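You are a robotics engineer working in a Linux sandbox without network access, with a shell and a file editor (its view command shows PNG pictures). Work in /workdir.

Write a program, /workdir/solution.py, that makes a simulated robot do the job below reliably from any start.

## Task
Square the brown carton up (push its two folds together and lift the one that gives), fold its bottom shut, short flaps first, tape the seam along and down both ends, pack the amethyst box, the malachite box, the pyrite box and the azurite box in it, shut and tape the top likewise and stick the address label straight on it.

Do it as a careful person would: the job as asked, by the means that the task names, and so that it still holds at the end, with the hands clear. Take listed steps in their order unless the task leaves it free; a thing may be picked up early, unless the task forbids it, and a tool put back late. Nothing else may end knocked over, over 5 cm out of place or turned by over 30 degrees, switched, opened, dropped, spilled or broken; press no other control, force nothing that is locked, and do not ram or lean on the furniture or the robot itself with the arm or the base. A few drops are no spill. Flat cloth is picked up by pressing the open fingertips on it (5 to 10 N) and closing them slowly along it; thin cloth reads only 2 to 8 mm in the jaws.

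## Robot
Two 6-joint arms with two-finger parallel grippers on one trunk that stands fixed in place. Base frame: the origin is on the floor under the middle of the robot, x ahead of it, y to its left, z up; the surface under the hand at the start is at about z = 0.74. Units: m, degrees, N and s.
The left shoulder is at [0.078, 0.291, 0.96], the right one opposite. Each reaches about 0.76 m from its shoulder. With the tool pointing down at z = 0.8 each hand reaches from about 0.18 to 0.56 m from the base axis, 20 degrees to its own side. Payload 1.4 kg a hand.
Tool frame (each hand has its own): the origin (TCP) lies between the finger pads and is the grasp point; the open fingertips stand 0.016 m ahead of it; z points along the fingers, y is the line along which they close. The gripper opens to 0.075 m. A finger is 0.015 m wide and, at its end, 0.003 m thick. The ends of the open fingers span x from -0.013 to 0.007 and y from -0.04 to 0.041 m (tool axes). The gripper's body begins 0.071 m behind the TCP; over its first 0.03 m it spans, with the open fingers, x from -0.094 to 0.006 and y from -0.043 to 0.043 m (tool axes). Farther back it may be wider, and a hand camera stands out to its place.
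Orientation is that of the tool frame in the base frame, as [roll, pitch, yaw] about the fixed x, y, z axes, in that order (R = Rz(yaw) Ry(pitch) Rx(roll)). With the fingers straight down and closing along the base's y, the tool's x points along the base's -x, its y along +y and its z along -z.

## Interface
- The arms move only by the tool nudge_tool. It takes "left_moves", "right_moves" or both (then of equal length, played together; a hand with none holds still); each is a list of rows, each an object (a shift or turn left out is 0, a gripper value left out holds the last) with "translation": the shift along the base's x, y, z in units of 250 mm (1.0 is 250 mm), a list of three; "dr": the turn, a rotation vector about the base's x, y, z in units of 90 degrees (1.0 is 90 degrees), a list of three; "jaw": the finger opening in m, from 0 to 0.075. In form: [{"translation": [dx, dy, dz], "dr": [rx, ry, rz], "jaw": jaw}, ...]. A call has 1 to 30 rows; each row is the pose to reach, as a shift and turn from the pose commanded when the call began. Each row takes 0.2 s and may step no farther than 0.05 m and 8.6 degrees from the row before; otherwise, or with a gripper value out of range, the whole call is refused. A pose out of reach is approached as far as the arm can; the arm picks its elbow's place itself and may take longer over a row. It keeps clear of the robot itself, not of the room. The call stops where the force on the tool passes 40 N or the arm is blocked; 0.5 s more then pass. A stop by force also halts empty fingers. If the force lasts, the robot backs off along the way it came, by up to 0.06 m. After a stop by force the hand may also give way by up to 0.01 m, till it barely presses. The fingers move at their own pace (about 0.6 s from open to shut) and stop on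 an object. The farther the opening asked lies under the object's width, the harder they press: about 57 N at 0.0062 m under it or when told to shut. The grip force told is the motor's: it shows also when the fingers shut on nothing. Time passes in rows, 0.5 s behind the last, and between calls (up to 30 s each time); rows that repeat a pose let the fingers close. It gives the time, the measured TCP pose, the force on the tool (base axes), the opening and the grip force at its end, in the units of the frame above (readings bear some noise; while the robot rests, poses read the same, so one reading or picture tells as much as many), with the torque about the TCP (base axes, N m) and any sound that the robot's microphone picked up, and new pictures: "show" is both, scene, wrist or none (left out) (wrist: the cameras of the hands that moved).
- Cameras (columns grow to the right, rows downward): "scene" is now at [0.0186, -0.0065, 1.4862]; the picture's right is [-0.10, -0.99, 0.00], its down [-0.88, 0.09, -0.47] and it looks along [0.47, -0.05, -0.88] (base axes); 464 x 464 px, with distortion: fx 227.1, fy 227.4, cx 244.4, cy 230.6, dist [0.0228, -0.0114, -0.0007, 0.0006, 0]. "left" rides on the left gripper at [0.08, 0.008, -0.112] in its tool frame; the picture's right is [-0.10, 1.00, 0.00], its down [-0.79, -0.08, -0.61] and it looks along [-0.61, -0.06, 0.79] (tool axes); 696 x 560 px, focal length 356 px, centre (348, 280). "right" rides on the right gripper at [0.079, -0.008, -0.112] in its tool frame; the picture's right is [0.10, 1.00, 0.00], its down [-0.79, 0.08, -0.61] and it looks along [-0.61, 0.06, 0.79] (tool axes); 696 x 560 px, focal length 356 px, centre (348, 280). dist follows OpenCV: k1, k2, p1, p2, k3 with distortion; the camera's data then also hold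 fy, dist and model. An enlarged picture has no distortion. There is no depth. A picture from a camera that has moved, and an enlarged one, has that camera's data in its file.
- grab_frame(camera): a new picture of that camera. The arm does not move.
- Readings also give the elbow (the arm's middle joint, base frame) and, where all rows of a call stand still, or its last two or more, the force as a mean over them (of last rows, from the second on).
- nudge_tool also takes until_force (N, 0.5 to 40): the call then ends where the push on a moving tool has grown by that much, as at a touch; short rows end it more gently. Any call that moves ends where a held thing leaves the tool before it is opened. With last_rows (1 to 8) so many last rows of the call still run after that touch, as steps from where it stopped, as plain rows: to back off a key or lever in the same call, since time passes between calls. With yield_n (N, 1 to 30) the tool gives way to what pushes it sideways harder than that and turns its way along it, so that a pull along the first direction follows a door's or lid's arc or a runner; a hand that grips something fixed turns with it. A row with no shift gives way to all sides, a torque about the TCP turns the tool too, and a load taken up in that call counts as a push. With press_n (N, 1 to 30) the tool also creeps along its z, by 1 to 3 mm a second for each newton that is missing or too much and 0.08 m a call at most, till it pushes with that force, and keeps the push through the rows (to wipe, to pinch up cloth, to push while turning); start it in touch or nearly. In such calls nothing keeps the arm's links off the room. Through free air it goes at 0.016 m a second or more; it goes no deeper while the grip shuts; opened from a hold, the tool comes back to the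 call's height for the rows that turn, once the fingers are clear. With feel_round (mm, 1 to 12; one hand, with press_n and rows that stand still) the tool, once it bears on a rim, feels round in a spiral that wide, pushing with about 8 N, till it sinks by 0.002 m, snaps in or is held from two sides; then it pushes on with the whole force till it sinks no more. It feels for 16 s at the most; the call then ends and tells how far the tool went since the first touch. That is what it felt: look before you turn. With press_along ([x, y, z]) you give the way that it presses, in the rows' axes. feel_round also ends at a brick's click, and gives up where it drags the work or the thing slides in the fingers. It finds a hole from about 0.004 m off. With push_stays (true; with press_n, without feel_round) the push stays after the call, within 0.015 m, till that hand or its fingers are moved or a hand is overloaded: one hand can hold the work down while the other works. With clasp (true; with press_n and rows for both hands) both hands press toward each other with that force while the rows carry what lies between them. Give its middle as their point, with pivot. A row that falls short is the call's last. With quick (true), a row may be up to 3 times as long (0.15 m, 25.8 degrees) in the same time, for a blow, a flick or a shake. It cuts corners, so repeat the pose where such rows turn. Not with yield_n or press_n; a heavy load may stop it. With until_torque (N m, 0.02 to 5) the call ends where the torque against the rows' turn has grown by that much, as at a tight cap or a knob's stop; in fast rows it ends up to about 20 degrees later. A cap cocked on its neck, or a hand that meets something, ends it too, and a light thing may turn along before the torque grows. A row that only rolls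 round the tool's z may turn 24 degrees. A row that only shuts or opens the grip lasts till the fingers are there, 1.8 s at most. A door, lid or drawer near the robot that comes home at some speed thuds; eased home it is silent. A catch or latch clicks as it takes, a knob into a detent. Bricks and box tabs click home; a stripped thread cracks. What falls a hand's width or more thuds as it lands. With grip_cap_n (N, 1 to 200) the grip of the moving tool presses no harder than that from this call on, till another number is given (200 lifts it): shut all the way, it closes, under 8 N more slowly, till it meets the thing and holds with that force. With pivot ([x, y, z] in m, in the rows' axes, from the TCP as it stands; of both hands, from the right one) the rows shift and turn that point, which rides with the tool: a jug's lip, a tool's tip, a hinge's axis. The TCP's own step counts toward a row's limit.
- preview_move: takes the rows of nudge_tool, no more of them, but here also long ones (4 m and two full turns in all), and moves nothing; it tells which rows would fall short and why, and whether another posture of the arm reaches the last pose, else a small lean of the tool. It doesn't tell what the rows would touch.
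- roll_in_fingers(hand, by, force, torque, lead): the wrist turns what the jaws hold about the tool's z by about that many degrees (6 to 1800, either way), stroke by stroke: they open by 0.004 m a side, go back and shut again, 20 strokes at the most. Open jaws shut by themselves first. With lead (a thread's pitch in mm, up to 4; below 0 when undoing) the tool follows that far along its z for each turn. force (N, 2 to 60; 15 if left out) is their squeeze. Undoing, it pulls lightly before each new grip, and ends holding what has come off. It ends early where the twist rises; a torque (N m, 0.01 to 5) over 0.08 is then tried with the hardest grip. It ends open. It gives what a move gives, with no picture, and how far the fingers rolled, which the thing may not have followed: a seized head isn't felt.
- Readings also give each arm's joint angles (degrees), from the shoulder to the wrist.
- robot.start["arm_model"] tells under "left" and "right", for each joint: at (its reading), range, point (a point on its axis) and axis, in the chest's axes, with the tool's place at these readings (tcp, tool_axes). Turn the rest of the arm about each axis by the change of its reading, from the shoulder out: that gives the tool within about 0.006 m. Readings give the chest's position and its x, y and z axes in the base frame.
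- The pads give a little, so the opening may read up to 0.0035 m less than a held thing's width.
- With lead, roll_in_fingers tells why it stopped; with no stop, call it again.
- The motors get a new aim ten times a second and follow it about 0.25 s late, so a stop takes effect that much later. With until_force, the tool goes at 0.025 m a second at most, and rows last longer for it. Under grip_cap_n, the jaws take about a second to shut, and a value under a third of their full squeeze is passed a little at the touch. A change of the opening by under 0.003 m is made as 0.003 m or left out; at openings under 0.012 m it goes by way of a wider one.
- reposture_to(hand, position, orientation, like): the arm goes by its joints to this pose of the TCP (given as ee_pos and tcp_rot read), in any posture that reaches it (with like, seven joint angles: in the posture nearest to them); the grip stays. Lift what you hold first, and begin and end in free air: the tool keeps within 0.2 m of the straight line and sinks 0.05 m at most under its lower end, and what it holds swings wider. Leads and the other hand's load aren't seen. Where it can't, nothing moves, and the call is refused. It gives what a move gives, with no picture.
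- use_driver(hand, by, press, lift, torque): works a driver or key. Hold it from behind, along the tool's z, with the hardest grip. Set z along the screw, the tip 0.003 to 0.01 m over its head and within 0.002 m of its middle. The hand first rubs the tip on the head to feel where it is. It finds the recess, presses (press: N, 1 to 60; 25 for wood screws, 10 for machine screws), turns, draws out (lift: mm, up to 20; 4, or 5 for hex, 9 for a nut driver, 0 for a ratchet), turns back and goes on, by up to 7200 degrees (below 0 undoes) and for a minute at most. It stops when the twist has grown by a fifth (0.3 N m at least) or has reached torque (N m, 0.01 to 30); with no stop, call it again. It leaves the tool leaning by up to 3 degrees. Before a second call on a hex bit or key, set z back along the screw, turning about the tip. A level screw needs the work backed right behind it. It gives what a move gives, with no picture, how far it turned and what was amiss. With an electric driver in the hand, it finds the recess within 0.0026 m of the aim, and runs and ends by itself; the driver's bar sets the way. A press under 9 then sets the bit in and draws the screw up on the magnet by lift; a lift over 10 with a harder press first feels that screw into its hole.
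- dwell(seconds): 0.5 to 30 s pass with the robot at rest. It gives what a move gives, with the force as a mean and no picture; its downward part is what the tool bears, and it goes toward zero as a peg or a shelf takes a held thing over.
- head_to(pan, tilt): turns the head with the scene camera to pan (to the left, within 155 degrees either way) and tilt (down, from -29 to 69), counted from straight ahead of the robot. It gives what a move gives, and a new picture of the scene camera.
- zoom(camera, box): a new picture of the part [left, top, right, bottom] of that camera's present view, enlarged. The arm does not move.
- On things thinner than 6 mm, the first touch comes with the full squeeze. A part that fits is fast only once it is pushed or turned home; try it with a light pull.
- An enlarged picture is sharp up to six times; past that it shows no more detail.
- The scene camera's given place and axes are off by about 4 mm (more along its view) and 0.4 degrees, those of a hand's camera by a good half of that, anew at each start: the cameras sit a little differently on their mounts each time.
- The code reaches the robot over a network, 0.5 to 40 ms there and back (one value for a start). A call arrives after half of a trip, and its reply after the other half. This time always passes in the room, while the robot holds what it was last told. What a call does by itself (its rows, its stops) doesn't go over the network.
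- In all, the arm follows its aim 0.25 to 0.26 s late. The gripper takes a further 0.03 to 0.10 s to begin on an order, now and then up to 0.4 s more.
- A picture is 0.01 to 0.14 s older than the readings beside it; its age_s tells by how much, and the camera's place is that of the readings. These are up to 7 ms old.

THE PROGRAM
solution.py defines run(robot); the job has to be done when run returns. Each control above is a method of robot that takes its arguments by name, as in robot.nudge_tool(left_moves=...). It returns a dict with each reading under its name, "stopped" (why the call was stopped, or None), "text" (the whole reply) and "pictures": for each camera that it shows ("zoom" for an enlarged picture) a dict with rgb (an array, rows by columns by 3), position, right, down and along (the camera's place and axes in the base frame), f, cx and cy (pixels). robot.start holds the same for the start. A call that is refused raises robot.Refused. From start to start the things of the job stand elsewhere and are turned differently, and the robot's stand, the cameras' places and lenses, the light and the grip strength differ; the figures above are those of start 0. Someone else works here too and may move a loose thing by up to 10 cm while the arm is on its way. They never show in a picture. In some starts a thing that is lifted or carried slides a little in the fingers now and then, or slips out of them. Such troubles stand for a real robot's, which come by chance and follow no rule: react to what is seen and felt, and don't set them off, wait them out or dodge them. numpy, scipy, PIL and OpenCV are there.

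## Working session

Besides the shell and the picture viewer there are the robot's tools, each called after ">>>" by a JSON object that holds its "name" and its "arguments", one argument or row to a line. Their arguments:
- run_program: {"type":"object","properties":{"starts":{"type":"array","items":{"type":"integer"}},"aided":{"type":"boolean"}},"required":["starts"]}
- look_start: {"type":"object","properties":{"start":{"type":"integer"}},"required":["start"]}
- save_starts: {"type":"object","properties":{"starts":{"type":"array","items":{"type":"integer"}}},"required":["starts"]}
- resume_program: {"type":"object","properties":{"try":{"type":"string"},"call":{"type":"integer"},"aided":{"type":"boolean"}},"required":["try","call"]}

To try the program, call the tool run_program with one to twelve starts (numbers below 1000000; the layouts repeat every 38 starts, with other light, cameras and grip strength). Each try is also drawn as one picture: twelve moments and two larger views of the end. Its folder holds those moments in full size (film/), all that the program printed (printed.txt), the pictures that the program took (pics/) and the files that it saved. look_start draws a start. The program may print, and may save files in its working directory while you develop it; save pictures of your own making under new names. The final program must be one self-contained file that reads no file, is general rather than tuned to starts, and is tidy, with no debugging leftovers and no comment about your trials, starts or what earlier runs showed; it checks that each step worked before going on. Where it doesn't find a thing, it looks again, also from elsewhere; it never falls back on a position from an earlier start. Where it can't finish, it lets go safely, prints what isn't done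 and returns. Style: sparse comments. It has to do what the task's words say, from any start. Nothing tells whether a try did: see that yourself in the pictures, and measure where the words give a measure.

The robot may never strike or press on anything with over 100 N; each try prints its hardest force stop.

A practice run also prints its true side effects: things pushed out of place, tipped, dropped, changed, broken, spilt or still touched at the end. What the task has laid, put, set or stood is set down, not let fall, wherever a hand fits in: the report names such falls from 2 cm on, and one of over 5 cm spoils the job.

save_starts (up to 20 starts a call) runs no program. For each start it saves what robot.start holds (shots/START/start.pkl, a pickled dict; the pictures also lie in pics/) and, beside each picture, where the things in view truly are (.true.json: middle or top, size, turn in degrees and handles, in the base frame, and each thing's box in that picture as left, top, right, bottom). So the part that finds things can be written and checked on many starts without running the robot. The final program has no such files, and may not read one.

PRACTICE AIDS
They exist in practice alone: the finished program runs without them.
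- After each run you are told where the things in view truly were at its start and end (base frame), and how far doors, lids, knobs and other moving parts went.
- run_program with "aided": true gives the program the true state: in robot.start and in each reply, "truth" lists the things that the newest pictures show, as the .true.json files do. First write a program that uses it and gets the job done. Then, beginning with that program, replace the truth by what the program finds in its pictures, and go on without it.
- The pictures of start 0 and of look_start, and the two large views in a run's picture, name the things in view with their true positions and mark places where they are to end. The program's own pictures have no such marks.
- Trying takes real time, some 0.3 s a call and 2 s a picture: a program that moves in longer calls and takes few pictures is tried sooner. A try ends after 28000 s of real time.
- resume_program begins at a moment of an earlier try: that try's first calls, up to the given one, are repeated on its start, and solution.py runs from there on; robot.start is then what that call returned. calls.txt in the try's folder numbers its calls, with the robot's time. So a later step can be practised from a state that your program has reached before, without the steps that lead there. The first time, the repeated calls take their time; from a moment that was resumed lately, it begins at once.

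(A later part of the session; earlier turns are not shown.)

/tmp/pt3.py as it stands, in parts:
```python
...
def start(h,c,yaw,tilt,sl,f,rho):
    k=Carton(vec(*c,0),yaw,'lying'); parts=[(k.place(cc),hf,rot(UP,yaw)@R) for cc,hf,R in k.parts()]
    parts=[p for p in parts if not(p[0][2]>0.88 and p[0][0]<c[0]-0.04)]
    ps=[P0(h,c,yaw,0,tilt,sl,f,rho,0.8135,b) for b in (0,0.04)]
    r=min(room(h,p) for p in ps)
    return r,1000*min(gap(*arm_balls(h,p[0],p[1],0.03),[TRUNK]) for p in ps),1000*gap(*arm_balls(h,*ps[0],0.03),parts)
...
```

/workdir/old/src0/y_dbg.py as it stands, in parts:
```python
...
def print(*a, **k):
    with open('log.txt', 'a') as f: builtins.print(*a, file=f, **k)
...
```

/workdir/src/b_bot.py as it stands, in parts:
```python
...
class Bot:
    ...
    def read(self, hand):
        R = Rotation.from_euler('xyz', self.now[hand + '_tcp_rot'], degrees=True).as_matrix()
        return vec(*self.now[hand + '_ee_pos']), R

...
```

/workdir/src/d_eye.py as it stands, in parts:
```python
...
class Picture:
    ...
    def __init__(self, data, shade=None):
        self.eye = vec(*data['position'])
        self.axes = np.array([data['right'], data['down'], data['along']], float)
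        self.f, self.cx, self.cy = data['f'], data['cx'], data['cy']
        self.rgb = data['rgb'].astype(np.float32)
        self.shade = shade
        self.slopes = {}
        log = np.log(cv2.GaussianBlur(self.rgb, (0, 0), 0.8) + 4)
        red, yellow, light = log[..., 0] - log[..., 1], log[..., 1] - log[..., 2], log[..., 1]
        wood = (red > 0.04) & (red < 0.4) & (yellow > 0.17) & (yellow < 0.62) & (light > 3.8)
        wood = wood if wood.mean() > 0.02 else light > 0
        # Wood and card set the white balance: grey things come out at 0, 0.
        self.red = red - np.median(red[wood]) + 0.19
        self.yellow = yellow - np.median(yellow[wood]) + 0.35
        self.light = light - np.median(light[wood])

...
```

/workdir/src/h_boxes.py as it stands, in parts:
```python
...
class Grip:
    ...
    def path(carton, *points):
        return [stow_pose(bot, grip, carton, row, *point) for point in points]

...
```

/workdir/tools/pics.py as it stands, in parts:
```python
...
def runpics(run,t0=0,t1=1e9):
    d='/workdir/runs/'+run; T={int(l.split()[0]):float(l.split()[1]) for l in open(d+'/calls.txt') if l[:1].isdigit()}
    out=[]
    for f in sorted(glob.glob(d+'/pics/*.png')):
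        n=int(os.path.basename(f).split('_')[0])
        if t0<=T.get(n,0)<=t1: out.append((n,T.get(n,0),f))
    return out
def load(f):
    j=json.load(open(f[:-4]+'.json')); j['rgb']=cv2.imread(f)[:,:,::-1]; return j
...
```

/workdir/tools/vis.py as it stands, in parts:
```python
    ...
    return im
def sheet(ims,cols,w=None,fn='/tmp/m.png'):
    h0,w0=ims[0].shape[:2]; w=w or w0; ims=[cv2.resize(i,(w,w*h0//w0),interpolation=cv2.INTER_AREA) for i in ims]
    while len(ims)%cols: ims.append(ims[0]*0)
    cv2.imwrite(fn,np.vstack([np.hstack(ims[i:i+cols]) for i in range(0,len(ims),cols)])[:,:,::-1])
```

```bash
cd /workdir && cat > solution.py <<'E'
def run(robot):
    def show(r):
        for t in r.get('truth') or []:
            if 'gun' in t['name']: print(round(r['t'], 1), t['centre'], t['yaw'], t['tilt'])
    print(robot.start.get('stopped'), robot.start['right_ee_pos'])
    show(robot.start)
    for _ in range(3):
        show(robot.grab_frame(camera='scene'))
        robot.dwell(seconds=0.5)
    for pan, tilt in ((-40, 69), (-80, 69), (-120, 69)):
        show(robot.head_to(pan=pan, tilt=tilt))
E
```

```text
(no output)
```

>>> {"name": "resume_program", "arguments": {
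  "try": "122_start237",
  "call": 159,
  "aided": true
}}

```text
start 237: the program ran to its end; ended at 307 s after 9 calls; force stops 0; side effects: swap gun on the floor; swap carton back bottom is still touched; swap carton front bottom is still touched; picture: runs/123_start237/film.png
truly, at the start (base frame, m): brown carton middle [0.4, -0.234, 0.742], turned -93.0 degrees; amethyst box middle [0.285, 0.055, 0.757], turned 49.0 degrees; brown carton inside top [0.358, -0.232, 0.813], turned -93.0 degrees; malachite box middle [0.301, 0.181, 0.757], turned -31.0 degrees; pyrite box middle [0.397, 0.066, 0.757], turned 170.0 degrees; azurite box middle [0.424, 0.197, 0.757], turned 70.0 degrees; address label middle [0.524, 0.017, 0.815], turned -78.0 degrees; brown carton left bottom flap middle [0.322, -0.194, 0.748], turned to 0.0 degrees (shut 90.0, open 0.0); brown carton front bottom flap middle [0.316, -0.229, 0.742], turned to 0.0 degrees (shut 90.0, open 0.0); brown carton left wall middle [0.402, -0.199, 0.748], turned to 2.0 degrees (shut 90.0, open 0.0); brown carton left top flap middle [0.482, -0.203, 0.748], turned to 0.0 degrees (shut 90.0, open 0.0); brown carton front top flap middle [0.484, -0.238, 0.742], turned to 0.0 degrees (shut 90.0, open 0.0); brown carton back bottom flap middle [0.309, -0.369, 0.751], turned to 0.0 degrees (shut 90.0, open 0.0); brown carton back wall middle [0.393, -0.373, 0.751], turned to 178.0 degrees (shut 90.0, open 0.0); label feeder middle [0.549, 0.023, 0.777], turned -78.0 degrees; brown carton back top flap middle [0.476, -0.378, 0.751], turned to 0.0 degrees (shut 90.0, open 0.0)
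truly, at the end (base frame, m): brown carton middle [0.278, -0.13, 0.859], turned -90.0 degrees; amethyst box middle [0.285, 0.055, 0.757], turned 49.0 degrees; brown carton inside top [0.35, -0.13, 0.901], turned -90.0 degrees; malachite box middle [0.301, 0.181, 0.757], turned -31.0 degrees; pyrite box middle [0.397, 0.066, 0.757], turned 170.0 degrees; azurite box middle [0.424, 0.197, 0.757], turned 70.0 degrees; address label middle [0.524, 0.017, 0.815], turned -78.0 degrees; brown carton front bottom flap middle [0.314, -0.13, 0.91], turned to 86.1 degrees (shut 90.0, open 0.0); brown carton back bottom flap middle [0.386, -0.136, 0.909], turned to 86.3 degrees (shut 90.0, open 0.0); brown carton left bottom flap middle [0.348, -0.061, 0.897], turned to 100.4 degrees (shut 90.0, open 0.0); brown carton right bottom flap middle [0.351, -0.205, 0.897], turned to 100.5 degrees (shut 90.0, open 0.0); brown carton back wall middle [0.422, -0.136, 0.859], turned to 92.8 degrees (shut 90.0, open 0.0); brown carton left wall middle [0.35, -0.026, 0.859], turned to 87.2 degrees (shut 90.0, open 0.0); brown carton front top flap middle [0.278, -0.13, 0.775], turned to -0.5 degrees (shut 90.0, open 0.0); brown carton back top flap middle [0.421, -0.136, 0.775], turned to 1.3 degrees (shut 90.0, open 0.0); brown carton left top flap middle [0.35, -0.026, 0.779], turned to 0.0 degrees (shut 90.0, open 0.0)
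truly, parts that move: brown carton left bottom flap turns from 90 (shut) to 0 (open) degrees: 0 at the start, 0 to 165.3 on the way, 100.4 at the end; brown carton front bottom flap turns from 90 (shut) to 0 (open) degrees: 0 at the start, 0 to 90.6 on the way, 86.1 at the end; brown carton left wall turns from 90 (shut) to 0 (open) degrees: 2 at the start, 2 to 135 on the way, 87.2 at the end; brown carton left top flap turns from 90 (shut) to 0 (open) degrees: 0 at the start, 0 to 0 on the way, 0 at the end; brown carton front top flap turns from 90 (shut) to 0 (open) degrees: 0 at the start, -0.6 to 2.2 on the way, -0.5 at the end; brown carton back bottom flap turns from 90 (shut) to 0 (open) degrees: 0 at the start, -11.1 to 90.7 on the way, 86.3 at the end; brown carton back wall turns from 90 (shut) to 0 (open) degrees: 178 at the start, 45 to 178 on the way, 92.8 at the end; brown carton back top flap turns from 90 (shut) to 0 (open) degrees: 0 at the start, 0 to 8.2 on the way, 1.3 at the end
stopped in row 13 (right hand): the held thing left the tool; the commanded pose is now the measured one [0.3501, -0.3038, 1.1186]
```

View /workdir/runs/123_start237/film.png

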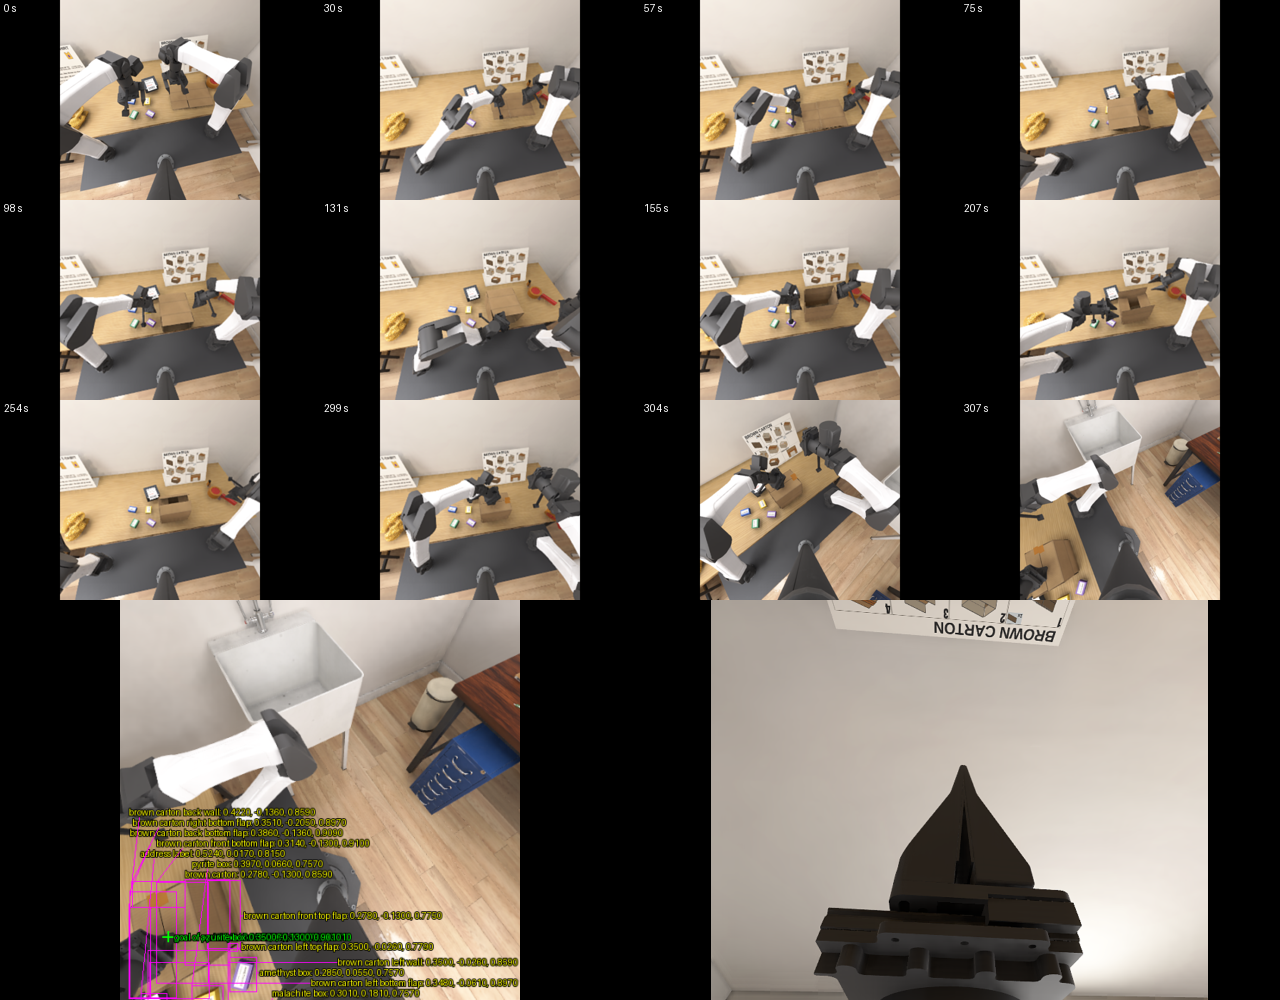

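```bash
cd /workdir && cat > tools/ends.py <<'E'
# ends.py RUN start... : per start, the close views of the taped ends, the seam after each second strip, and the last view
import sys,glob,json,os,cv2,numpy as np
rows=[]; W=int(os.environ.get('W',200))
for s in sys.argv[2:]:
    d=f'/workdir/runs/{sys.argv[1]}_start{s}'; fs=sorted(glob.glob(d+'/pics/*.png'),key=lambda f:int(os.path.basename(f).split('_')[0]))
    J={f:json.load(open(f[:-4]+'.json')) for f in fs}
    ends=[i for i,f in enumerate(fs) if f.endswith('_right.png') and J[f]['along'][1]>0.6 and J[f]['position'][1]>-0.5 and i>0]
    def im(f,crop=False):
        a=cv2.imread(f)
        if crop: a=a[0:440,128:568]
        return cv2.resize(a,(W,W),interpolation=cv2.INTER_AREA)
    ims=[im(fs[i],True) for i in ends]
    z=[im(fs[i+1]) for i in ends]
    bottom=[k for k,i in enumerate(ends) if J[fs[i]]['position'][2]>np.mean([J[fs[j]]['position'][2] for j in ends])]
    keep=bottom[-2:]+list(range(len(ends)))[-2:]
    row=[ims[k] for k in keep[:2]]+[z[keep[1]]]+[ims[k] for k in keep[2:]]+[z[keep[-1]],im([f for f in fs if 'zoom' in f][-2])]
    row=np.hstack(row+[np.zeros((W,W,3),np.uint8)]*(7-len(row))); cv2.putText(row,f'{s} ({len(ends)})',(3,18),0,0.6,(0,255,255),2); rows.append(row)
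cv2.imwrite('/tmp/m.png',np.vstack(rows))
E
python3 tools/ends.py 122 228 230 231 233 234 236; cp /tmp/m.png /tmp/m1.png; python3 tools/ends.py 122 239 240 242 243 245
```

```text
(no output)
```

View /tmp/m1.png

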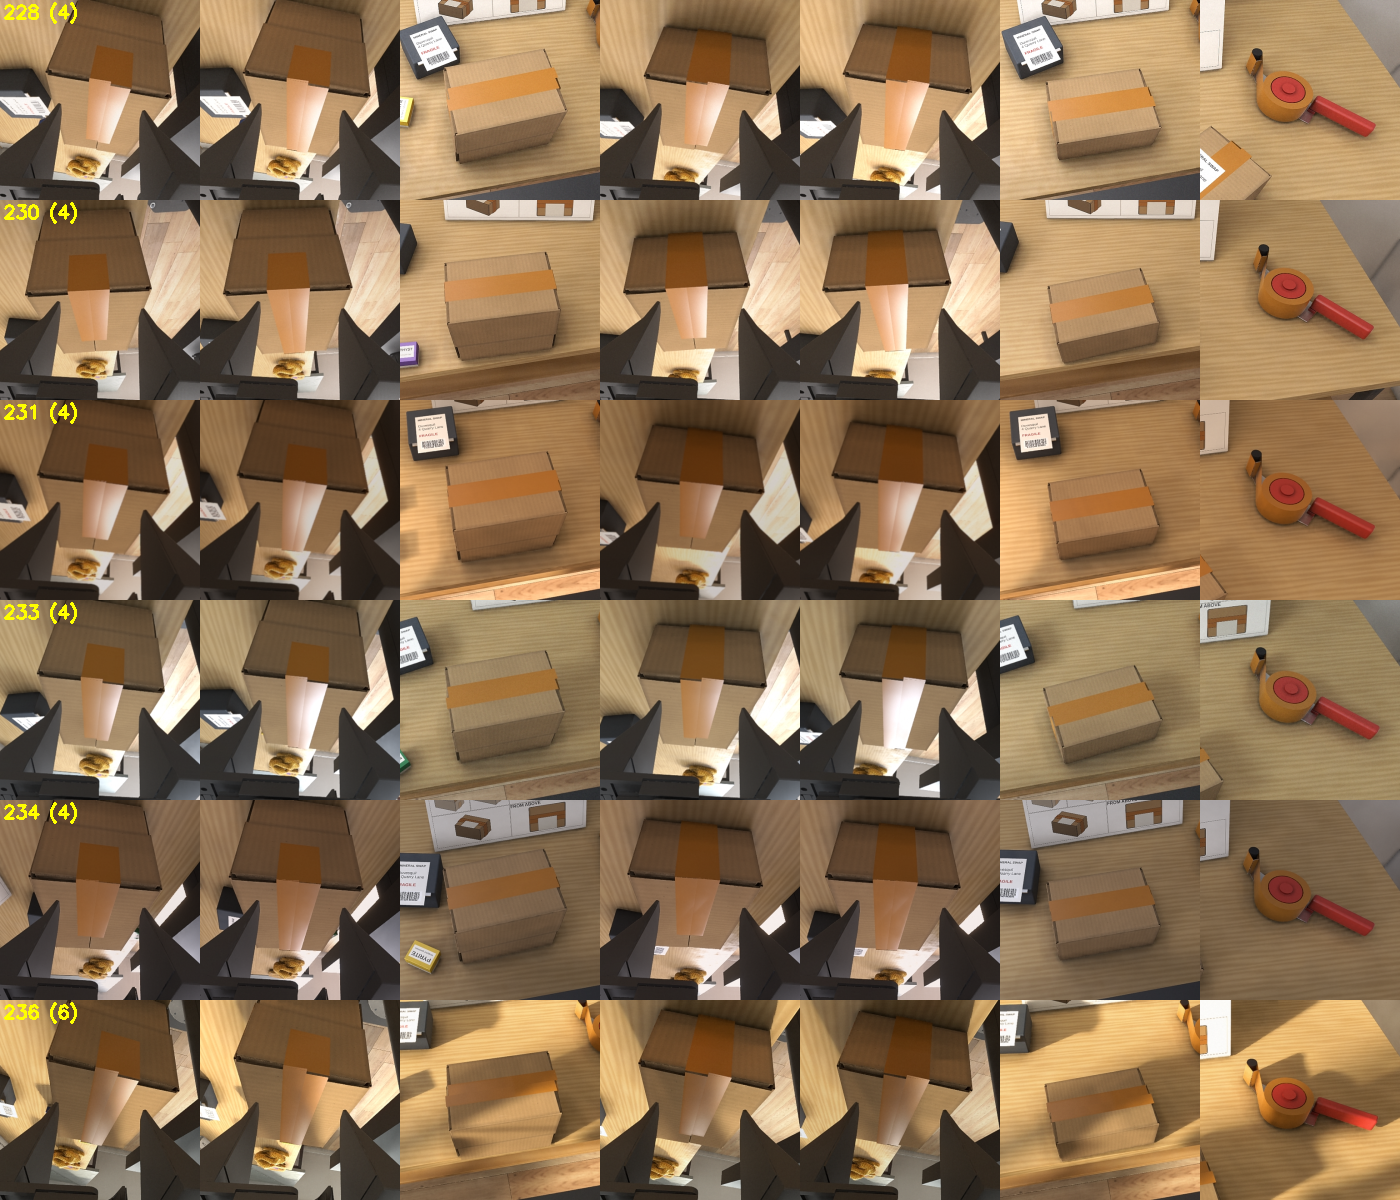

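View /tmp/m.png

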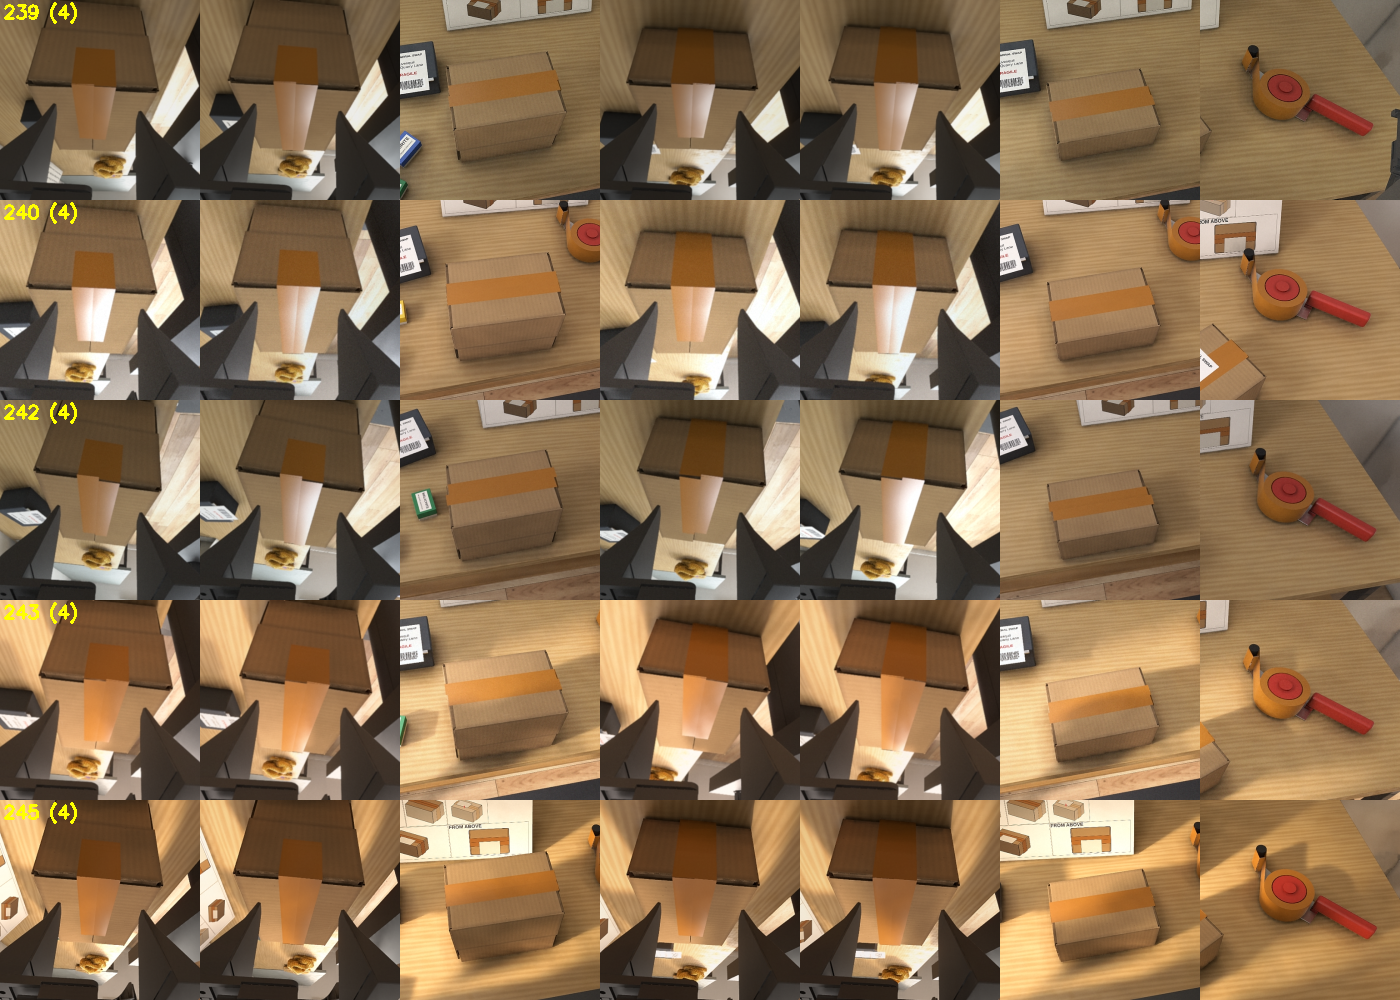

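```bash
cd /workdir && cat > tools/final.py <<'E'
# final.py RUN start... : per start, the last view into the open carton and the last view of the labelled carton
import sys,glob,json,os,cv2,numpy as np
W=int(os.environ.get('W',220)); cells=[]
for s in sys.argv[2:]:
    d=f'/workdir/runs/{sys.argv[1]}_start{s}'; fs=sorted(glob.glob(d+'/pics/*.png'),key=lambda f:int(os.path.basename(f).split('_')[0]))
    J={f:json.load(open(f[:-4]+'.json')) for f in fs}
    def aim(f):
        j=J[f]; p,a=np.array(j['position']),np.array(j['along']); return p+a*(0.85-p[2])/a[2]
    def colours(f):
        h=cv2.cvtColor(cv2.imread(f),cv2.COLOR_BGR2HSV); n=h.shape[0]; h=h[n//5:4*n//5,n//5:4*n//5]
        return [(((h[...,0]>a)&(h[...,0]<b)&(h[...,1]>70)&(h[...,2]>25)).sum()) for a,b in ((45,90),(98,122),(124,150))]
    z=[f for f in fs if 'zoom' in f]
    packed=[f for f in z[len(z)//3:] if sum(c>40 for c in colours(f))>=2]
    lab=[f for f in z if (cv2.imread(f)[150:-150,150:-150].min(2)>0.8*cv2.imread(f).max()*0.8).mean()>0.03 and aim(f)[1]>-0.3]
    pair=np.hstack([cv2.resize(cv2.imread(f),(W,W),interpolation=cv2.INTER_AREA) for f in (packed[-int(os.environ.get('K',2))],[f for f in z if aim(f)[1]>-0.3][-1])])
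    cv2.putText(pair,s,(3,18),0,0.6,(0,255,255),2); cells.append(pair)
cells+=[np.zeros_like(cells[0])]*(-len(cells)%3)
cv2.imwrite('/tmp/m.png',np.vstack([np.hstack(cells[i:i+3]) for i in range(0,len(cells),3)]))
E
python3 tools/final.py 122 228 230 231 233 234 236 239 240 242 243 245; grep -n "def seam_tint" -A45 src/d_eye.py
```

```text
352:def seam_tint(pic, carton, places):
353-    """How much more orange than the card beside it the seam is at these places."""
354-    def tone(right, lines):
355-        return np.median(pic.sample(pic.red + pic.yellow, np.array([carton.at(right, ahead, 0.002) for ahead in lines])))
356-    return np.array([tone(right, np.linspace(-0.012, 0.012, 8)) - tone(right, (-0.05, -0.04, 0.04, 0.05)) for right in places])
357-
358-
359-def wall_is_taped(pic, carton):
360-    """Whether the tape runs well down the right end wall, from where the picture shows its upper edge."""
361-    depths, lines = np.arange(-0.03, 0.1, 0.002), np.arange(-0.06, 0.061, 0.004)
362-    wall = np.array([[carton.at(LENGTH / 2 + 0.002, ahead, -depth) for ahead in lines] for depth in depths])
363-    tone, light = pic.sample(pic.red + pic.yellow, wall), pic.sample(pic.light, wall)
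364-    middle = max(range(9, 22), key=lambda i: tone[15:45, i - 5:i + 6].sum())
365-    beside = [middle - 9, middle - 8, middle + 8, middle + 9]
366-    edge = 2 + np.abs(light[3:29, beside] - light[1:27, beside]).sum(axis=1).argmax()
367-    taped = np.median(tone[:, middle - 3:middle + 4], axis=1) > np.median(tone[edge + 4:edge + 25, beside]) + 0.15
368-    print('   wall', round(lines[middle], 3), round(depths[edge], 3), ''.join('#' if t else '.' for t in taped[edge:]))
369-    run = max(re.finditer('1+|$', ''.join(map(str, taped.astype(int)))), key=lambda found: len(found[0]))
370-    return run.start() <= edge + 9 and run.end() > max(edge, run.start()) + 20
371-
372-
373-def top_agrees(pic, carton):
374-    """1 if it is dark where the carton would be open from above, or light where it would be closed; else down to 0.6."""
375-    middle, half, _ = carton.bulk()[0]
376-    top = carton.place([middle + half * vec(x, y, 1) for x in np.linspace(-0.8, 0.8, 9) for y in np.linspace(-0.8, 0.8, 11)])
377-    top = top[pic.shows(top)]
378-    sign = 1 if carton.stance == 'lying' or carton.is_shut else -1 if carton.flaps == UNFOLDED else 0
379-    return 1 if len(top) < 20 else 1 + np.clip(sign * (np.median(pic.sample(pic.light, top)) + 0.27) * 3, -0.4, 0)
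380-
381-
382-def fit_carton(pic, guess, wide):
383-    ranges = ((0.004, 3), (0.025, 12), (0.11, 45))[:2 + wide]
384-    carton, score = max((fit(pic, guess, reach, swing) for reach, swing in ranges),
385-                        key=lambda t: t[1] - 0.4 * max(0, apart(t[0].centre, guess.centre) - 0.03))
386-    if guess.stance != 'upright' and guess.flaps[NEAR] < 30:
387-        for skews, reach, swing in ((np.arange(-24, 25, 8), 0.008, 8), (np.arange(-3, 4, 3), 0.003, 2)):
388-            carton, score = max((fit(pic, replace(carton, skew=carton.skew + a), reach, swing) for a in skews), key=lambda t: t[1])
389-    return replace(carton, yaw=wrap(carton.yaw, 180)), score
```

View /tmp/m.png

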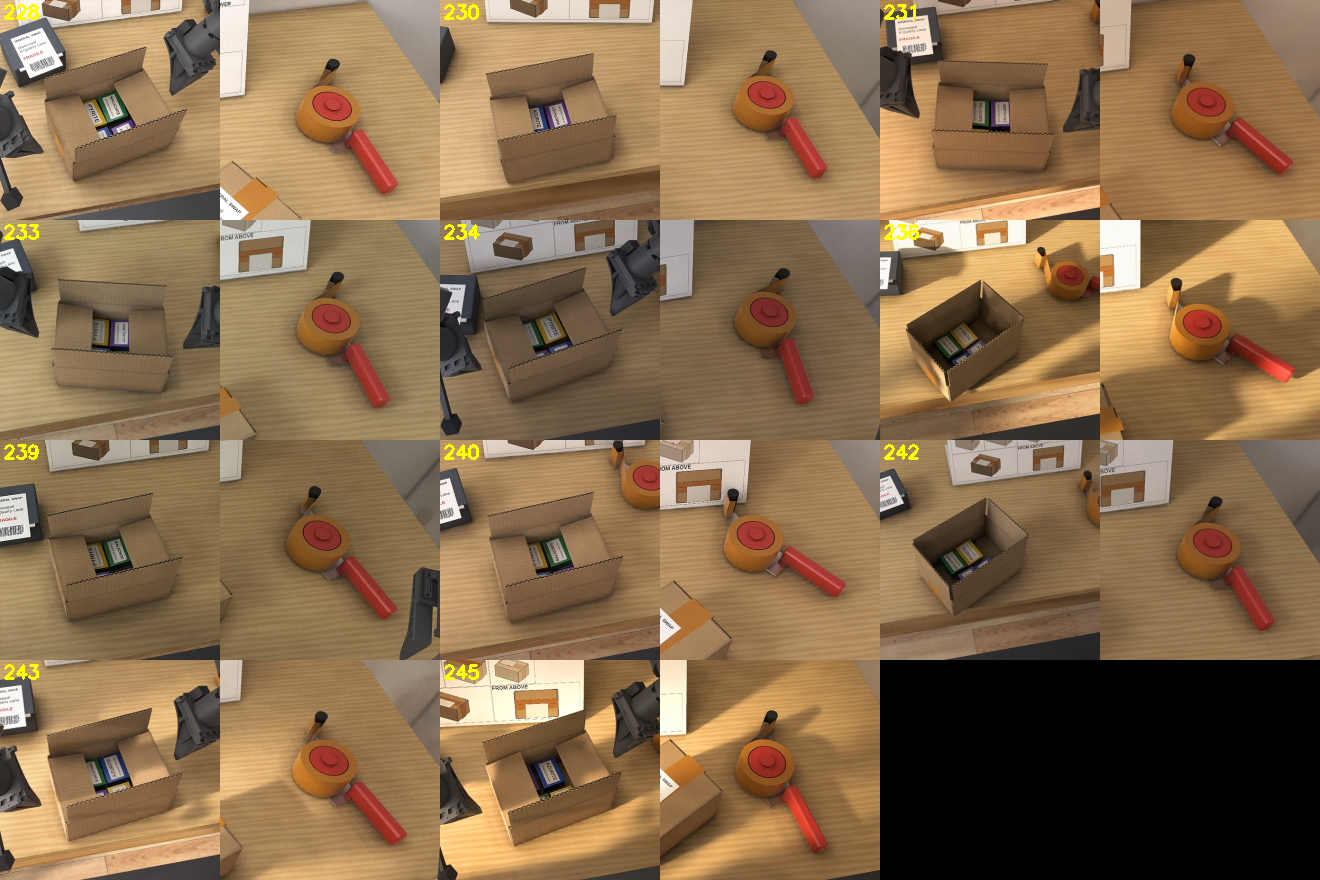

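```bash
cd /workdir && python3 - <<'E'
s=open('tools/final.py').read()
s=s.replace("p,a=np.array(j['position']),np.array(j['along']); return","n=cv2.imread(f).shape; p=np.array(j['position']); a=np.array(j['along'])+np.array(j['right'])*(n[1]/2-j['cx'])/j['f']+np.array(j['down'])*(n[0]/2-j['cy'])/j['f']; return")
s=s.replace("    lab=[f for f in z if (cv2.imread(f)[150:-150,150:-150].min(2)>0.8*cv2.imread(f).max()*0.8).mean()>0.03 and aim(f)[1]>-0.3]\n","    hands=[i for i,f in enumerate(fs) if 'zoom' not in f and 'scene' not in f and sum(c>300 for c in colours(f))>=1]\n    after=[f for f in fs[hands[-1]:] if 'zoom' in f] if hands else z\n")
s=s.replace("packed[-int(os.environ.get('K',2))],[f for f in z if aim(f)[1]>-0.3][-1]","after[int(os.environ.get('K',1))],[f for f in z if aim(f)[1]>-0.3][-1]")
s=s.replace("    packed=[f for f in z[len(z)//3:] if sum(c>40 for c in colours(f))>=2]\n","")
open('tools/final.py','w').write(s)
E
python3 tools/final.py 122 228 230 231 233 234 236 239 240 242 243 245
```

```text
(no output)
```

View /tmp/m.png

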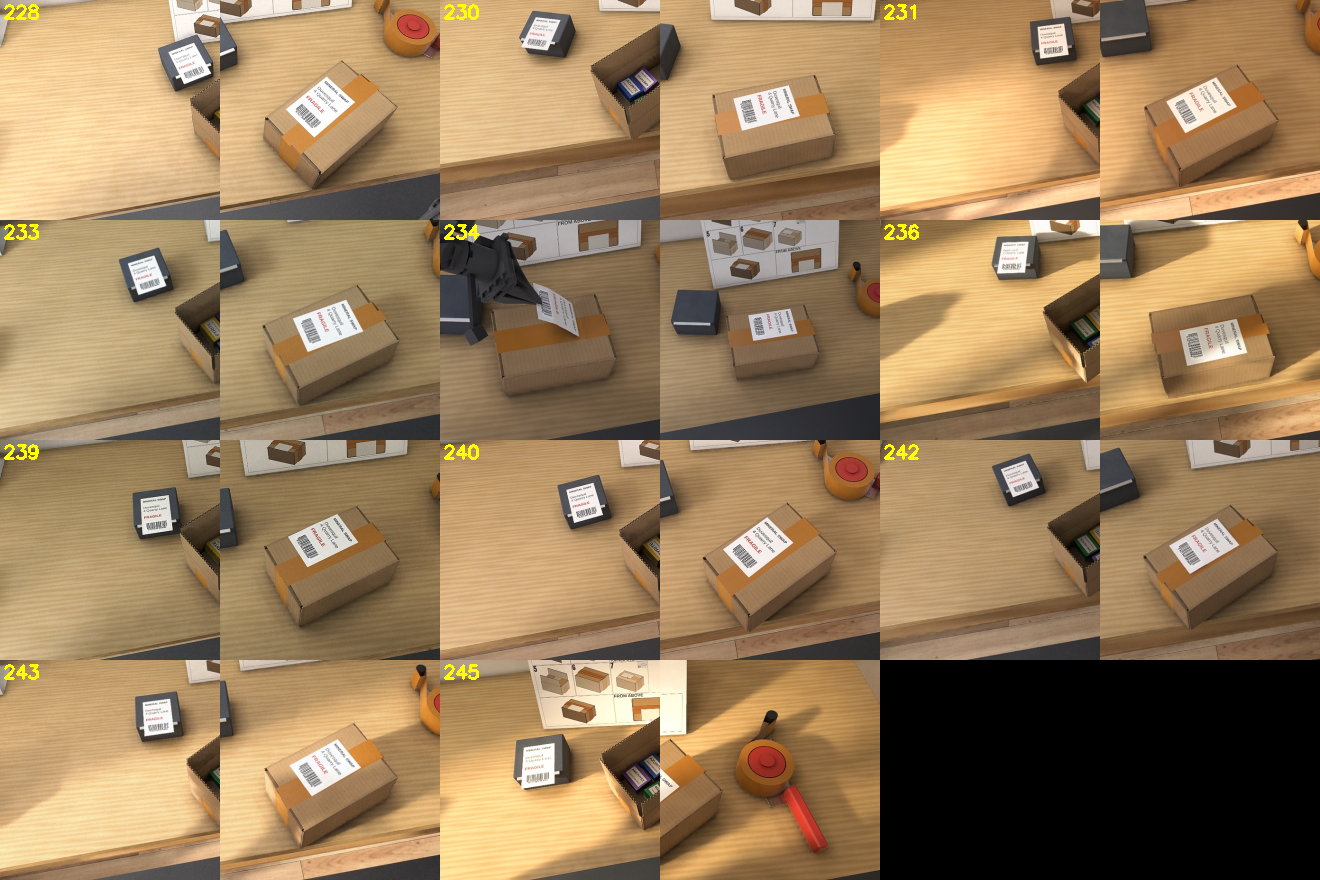

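View /workdir/runs/122_start236/film.png

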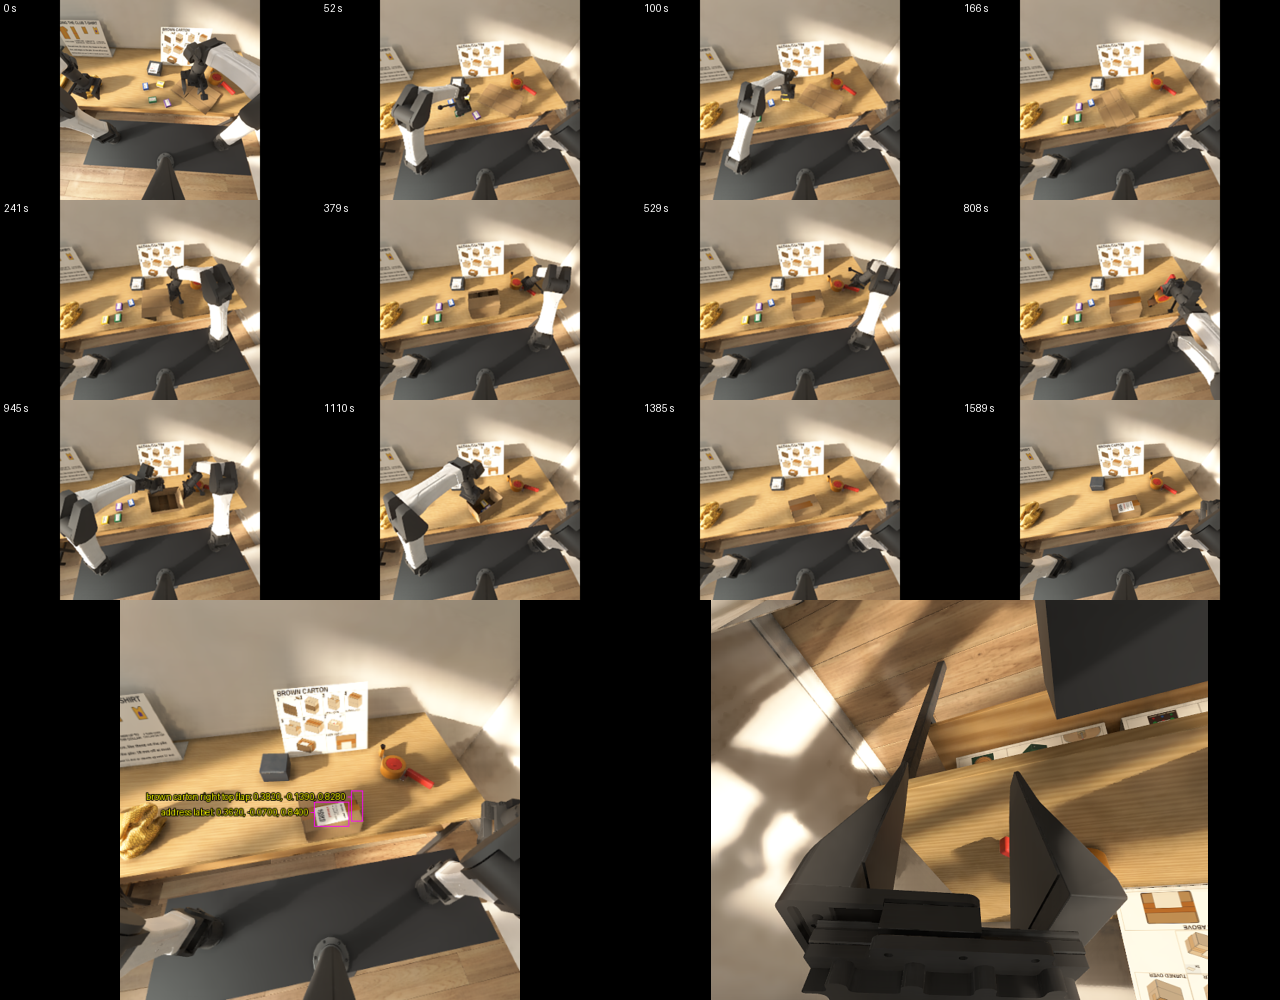

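```bash
cd /workdir && grep -n "turned" src/*.py | grep -v zz_ | cut -c1-190; grep -n "def find_flat" -A36 src/d_eye.py; python3 - <<'E'
import json,glob
f=sorted(glob.glob('/workdir/shots/0/pics/*scene*.true.json'))[0]
for t in json.load(open(f)) if isinstance(json.load(open(f)),list) else json.load(open(f)).get('things',[]):
    if 'label' in t['name'] or 'goal' in str(t): print(t)
E
```

```text
src/a_kin.py:84:    """Fingers down, turned by yaw; lean swings the tips ahead, side swings them to the left."""
src/c_things.py:129:    turned: its bottom is the far or lower end. skew: how far it is out of square. flaps: the angles of the upper ones.
src/c_things.py:132:    turned: bool = False
src/c_things.py:167:        y, z = -0.035 if self.turned else 0.035, TABLE + 0.011
src/d_eye.py:209:                guesses += [Carton(middle - rot(UP, yaw) @ vec(0.082 * end, -0.035 if turned else 0.035, 0), yaw, 'flat', turned)
src/d_eye.py:210:                            for end in (1, -1) for turned in (False, True)]
src/d_eye.py:323:    """How far the label that is held at P is turned from this yaw, if its edge in the fingers shows."""
src/e_job.py:59:        """Pictures of the table by the head's camera, then with the head turned, then by the hands' of what is hidden from it."""
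src/e_job.py:172:    job.gun_home, job.label_side = job.gun, -1 if job.carton.turned else 1
src/f_open.py:15:        self.stay, self.lift = ('right', 'left') if carton.turned else ('left', 'right')
src/f_open.py:53:    return replace(flat, centre=flat.centre + flat.right * (0.07 if flat.turned else -0.07), stance='lying')
src/f_open.py:59:    side = -1 if flat.turned else 1
src/f_open.py:297:    bot, force, there = job.bot, 3.5, replace(lying_place(job, 0.135), turned=False)
src/f_open.py:380:    while job.carton.stance == 'lying' or job.carton.turned:
199:def find_flat(pics, last=None):
200-    """The flat carton: where it was, or by the two dark slots between its upper flaps."""
201-    face, tries = np.array([(x, y, TABLE + 0.011) for x in np.linspace(-0.1, 0.1, 9) for y in np.linspace(-0.16, 0.16, 13)]), []
202-    for pic in pics:
203-        size = int(0.011 * pic.scale((0.4, -0.15, TABLE))) | 1
204-        dark = cv2.morphologyEx(pic.light, cv2.MORPH_BLACKHAT, np.ones((size, size), np.uint8))
205-        guesses = [last] if last else []
206-        for slot in blobs((dark > 0.25) & (pic.yellow > 0.15), 30):
207-            middle, yaw, length, width = footprint(pic, slot, TABLE + 0.011)
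208-            if 0.03 < length < 0.085 and width < 0.012 and on_table(middle):
209-                guesses += [Carton(middle - rot(UP, yaw) @ vec(0.082 * end, -0.035 if turned else 0.035, 0), yaw, 'flat', turned)
210-                            for end in (1, -1) for turned in (False, True)]
211-        for guess in guesses:
212-            if is_card(pic, guess.place(face)) > 0.8:
213-                flat, score = fit(pic, guess, 0.02, 5)
214-                tries.append((flat, score * min(1, 0.3 + pic.shows(flat.place(face)).mean()) + weakest_side(pic, flat)))
215-    return best_fit(tries, 0.68)
216-
217-
218-def shows_box(pic, name, box, blocks=()):
219-    """Whether the lid has its colour there, as far as it can be seen."""
220-    lid = box.place(dots(rectangle(0.028, 0.019, TABLE + BOX[2]), 0.008)[0])
221-    seen = lid[pic.shows(lid, blocks) & (pic.sample(pic.rgb, lid)[:, 1] < 250)]
222-    return len(seen) <= 8 or pic.sample(cv2.dilate(pic.mask(name, True).astype(np.float32), np.ones((7, 7))), seen).mean() > 0.6
223-
224-
225-def find_box(pics, name):
226-    tries = []
227-    for pic, glare in itertools.product(pics, {False, name == 'pyrite'}):
228-        lid = cv2.morphologyEx(pic.mask(name, glare).astype(np.uint8), cv2.MORPH_CLOSE, np.ones((5, 5), np.uint8))
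229-        for blob in blobs(lid, 60):
230-            middle, yaw, length, width = footprint(pic, blob, TABLE + BOX[2] - 0.004)
231-            if 0.045 < length < 0.095 and 0.03 < width < 0.075 and on_table(middle):
232-                tries += [(pic, fit(pic, Box(middle, yaw + a), 0.009, 14)) for a in ((0, 90) if length < width * 1.15 else (0,))]
233-    return best_fit([(box, score * (1 if shows_box(pic, name, box) else 0.75)) for pic, (box, score) in tries], 0.45)
234-
235-
{'name': 'address label', 'centre': [0.527, -0.007, 0.815], 'size': [0.076, 0.114, 0.0], 'yaw': -74.0, 'tilt': 0, 'foot_top_z': [0.814, 0.816], 'box': [216, 180, 245, 210]}
{'name': 'label feeder', 'centre': [0.552, 0.0, 0.777], 'size': [0.12, 0.118, 0.075], 'yaw': -74.0, 'tilt': 0, 'foot_top_z': [0.74, 0.815], 'box': [208, 174, 247, 215]}
```

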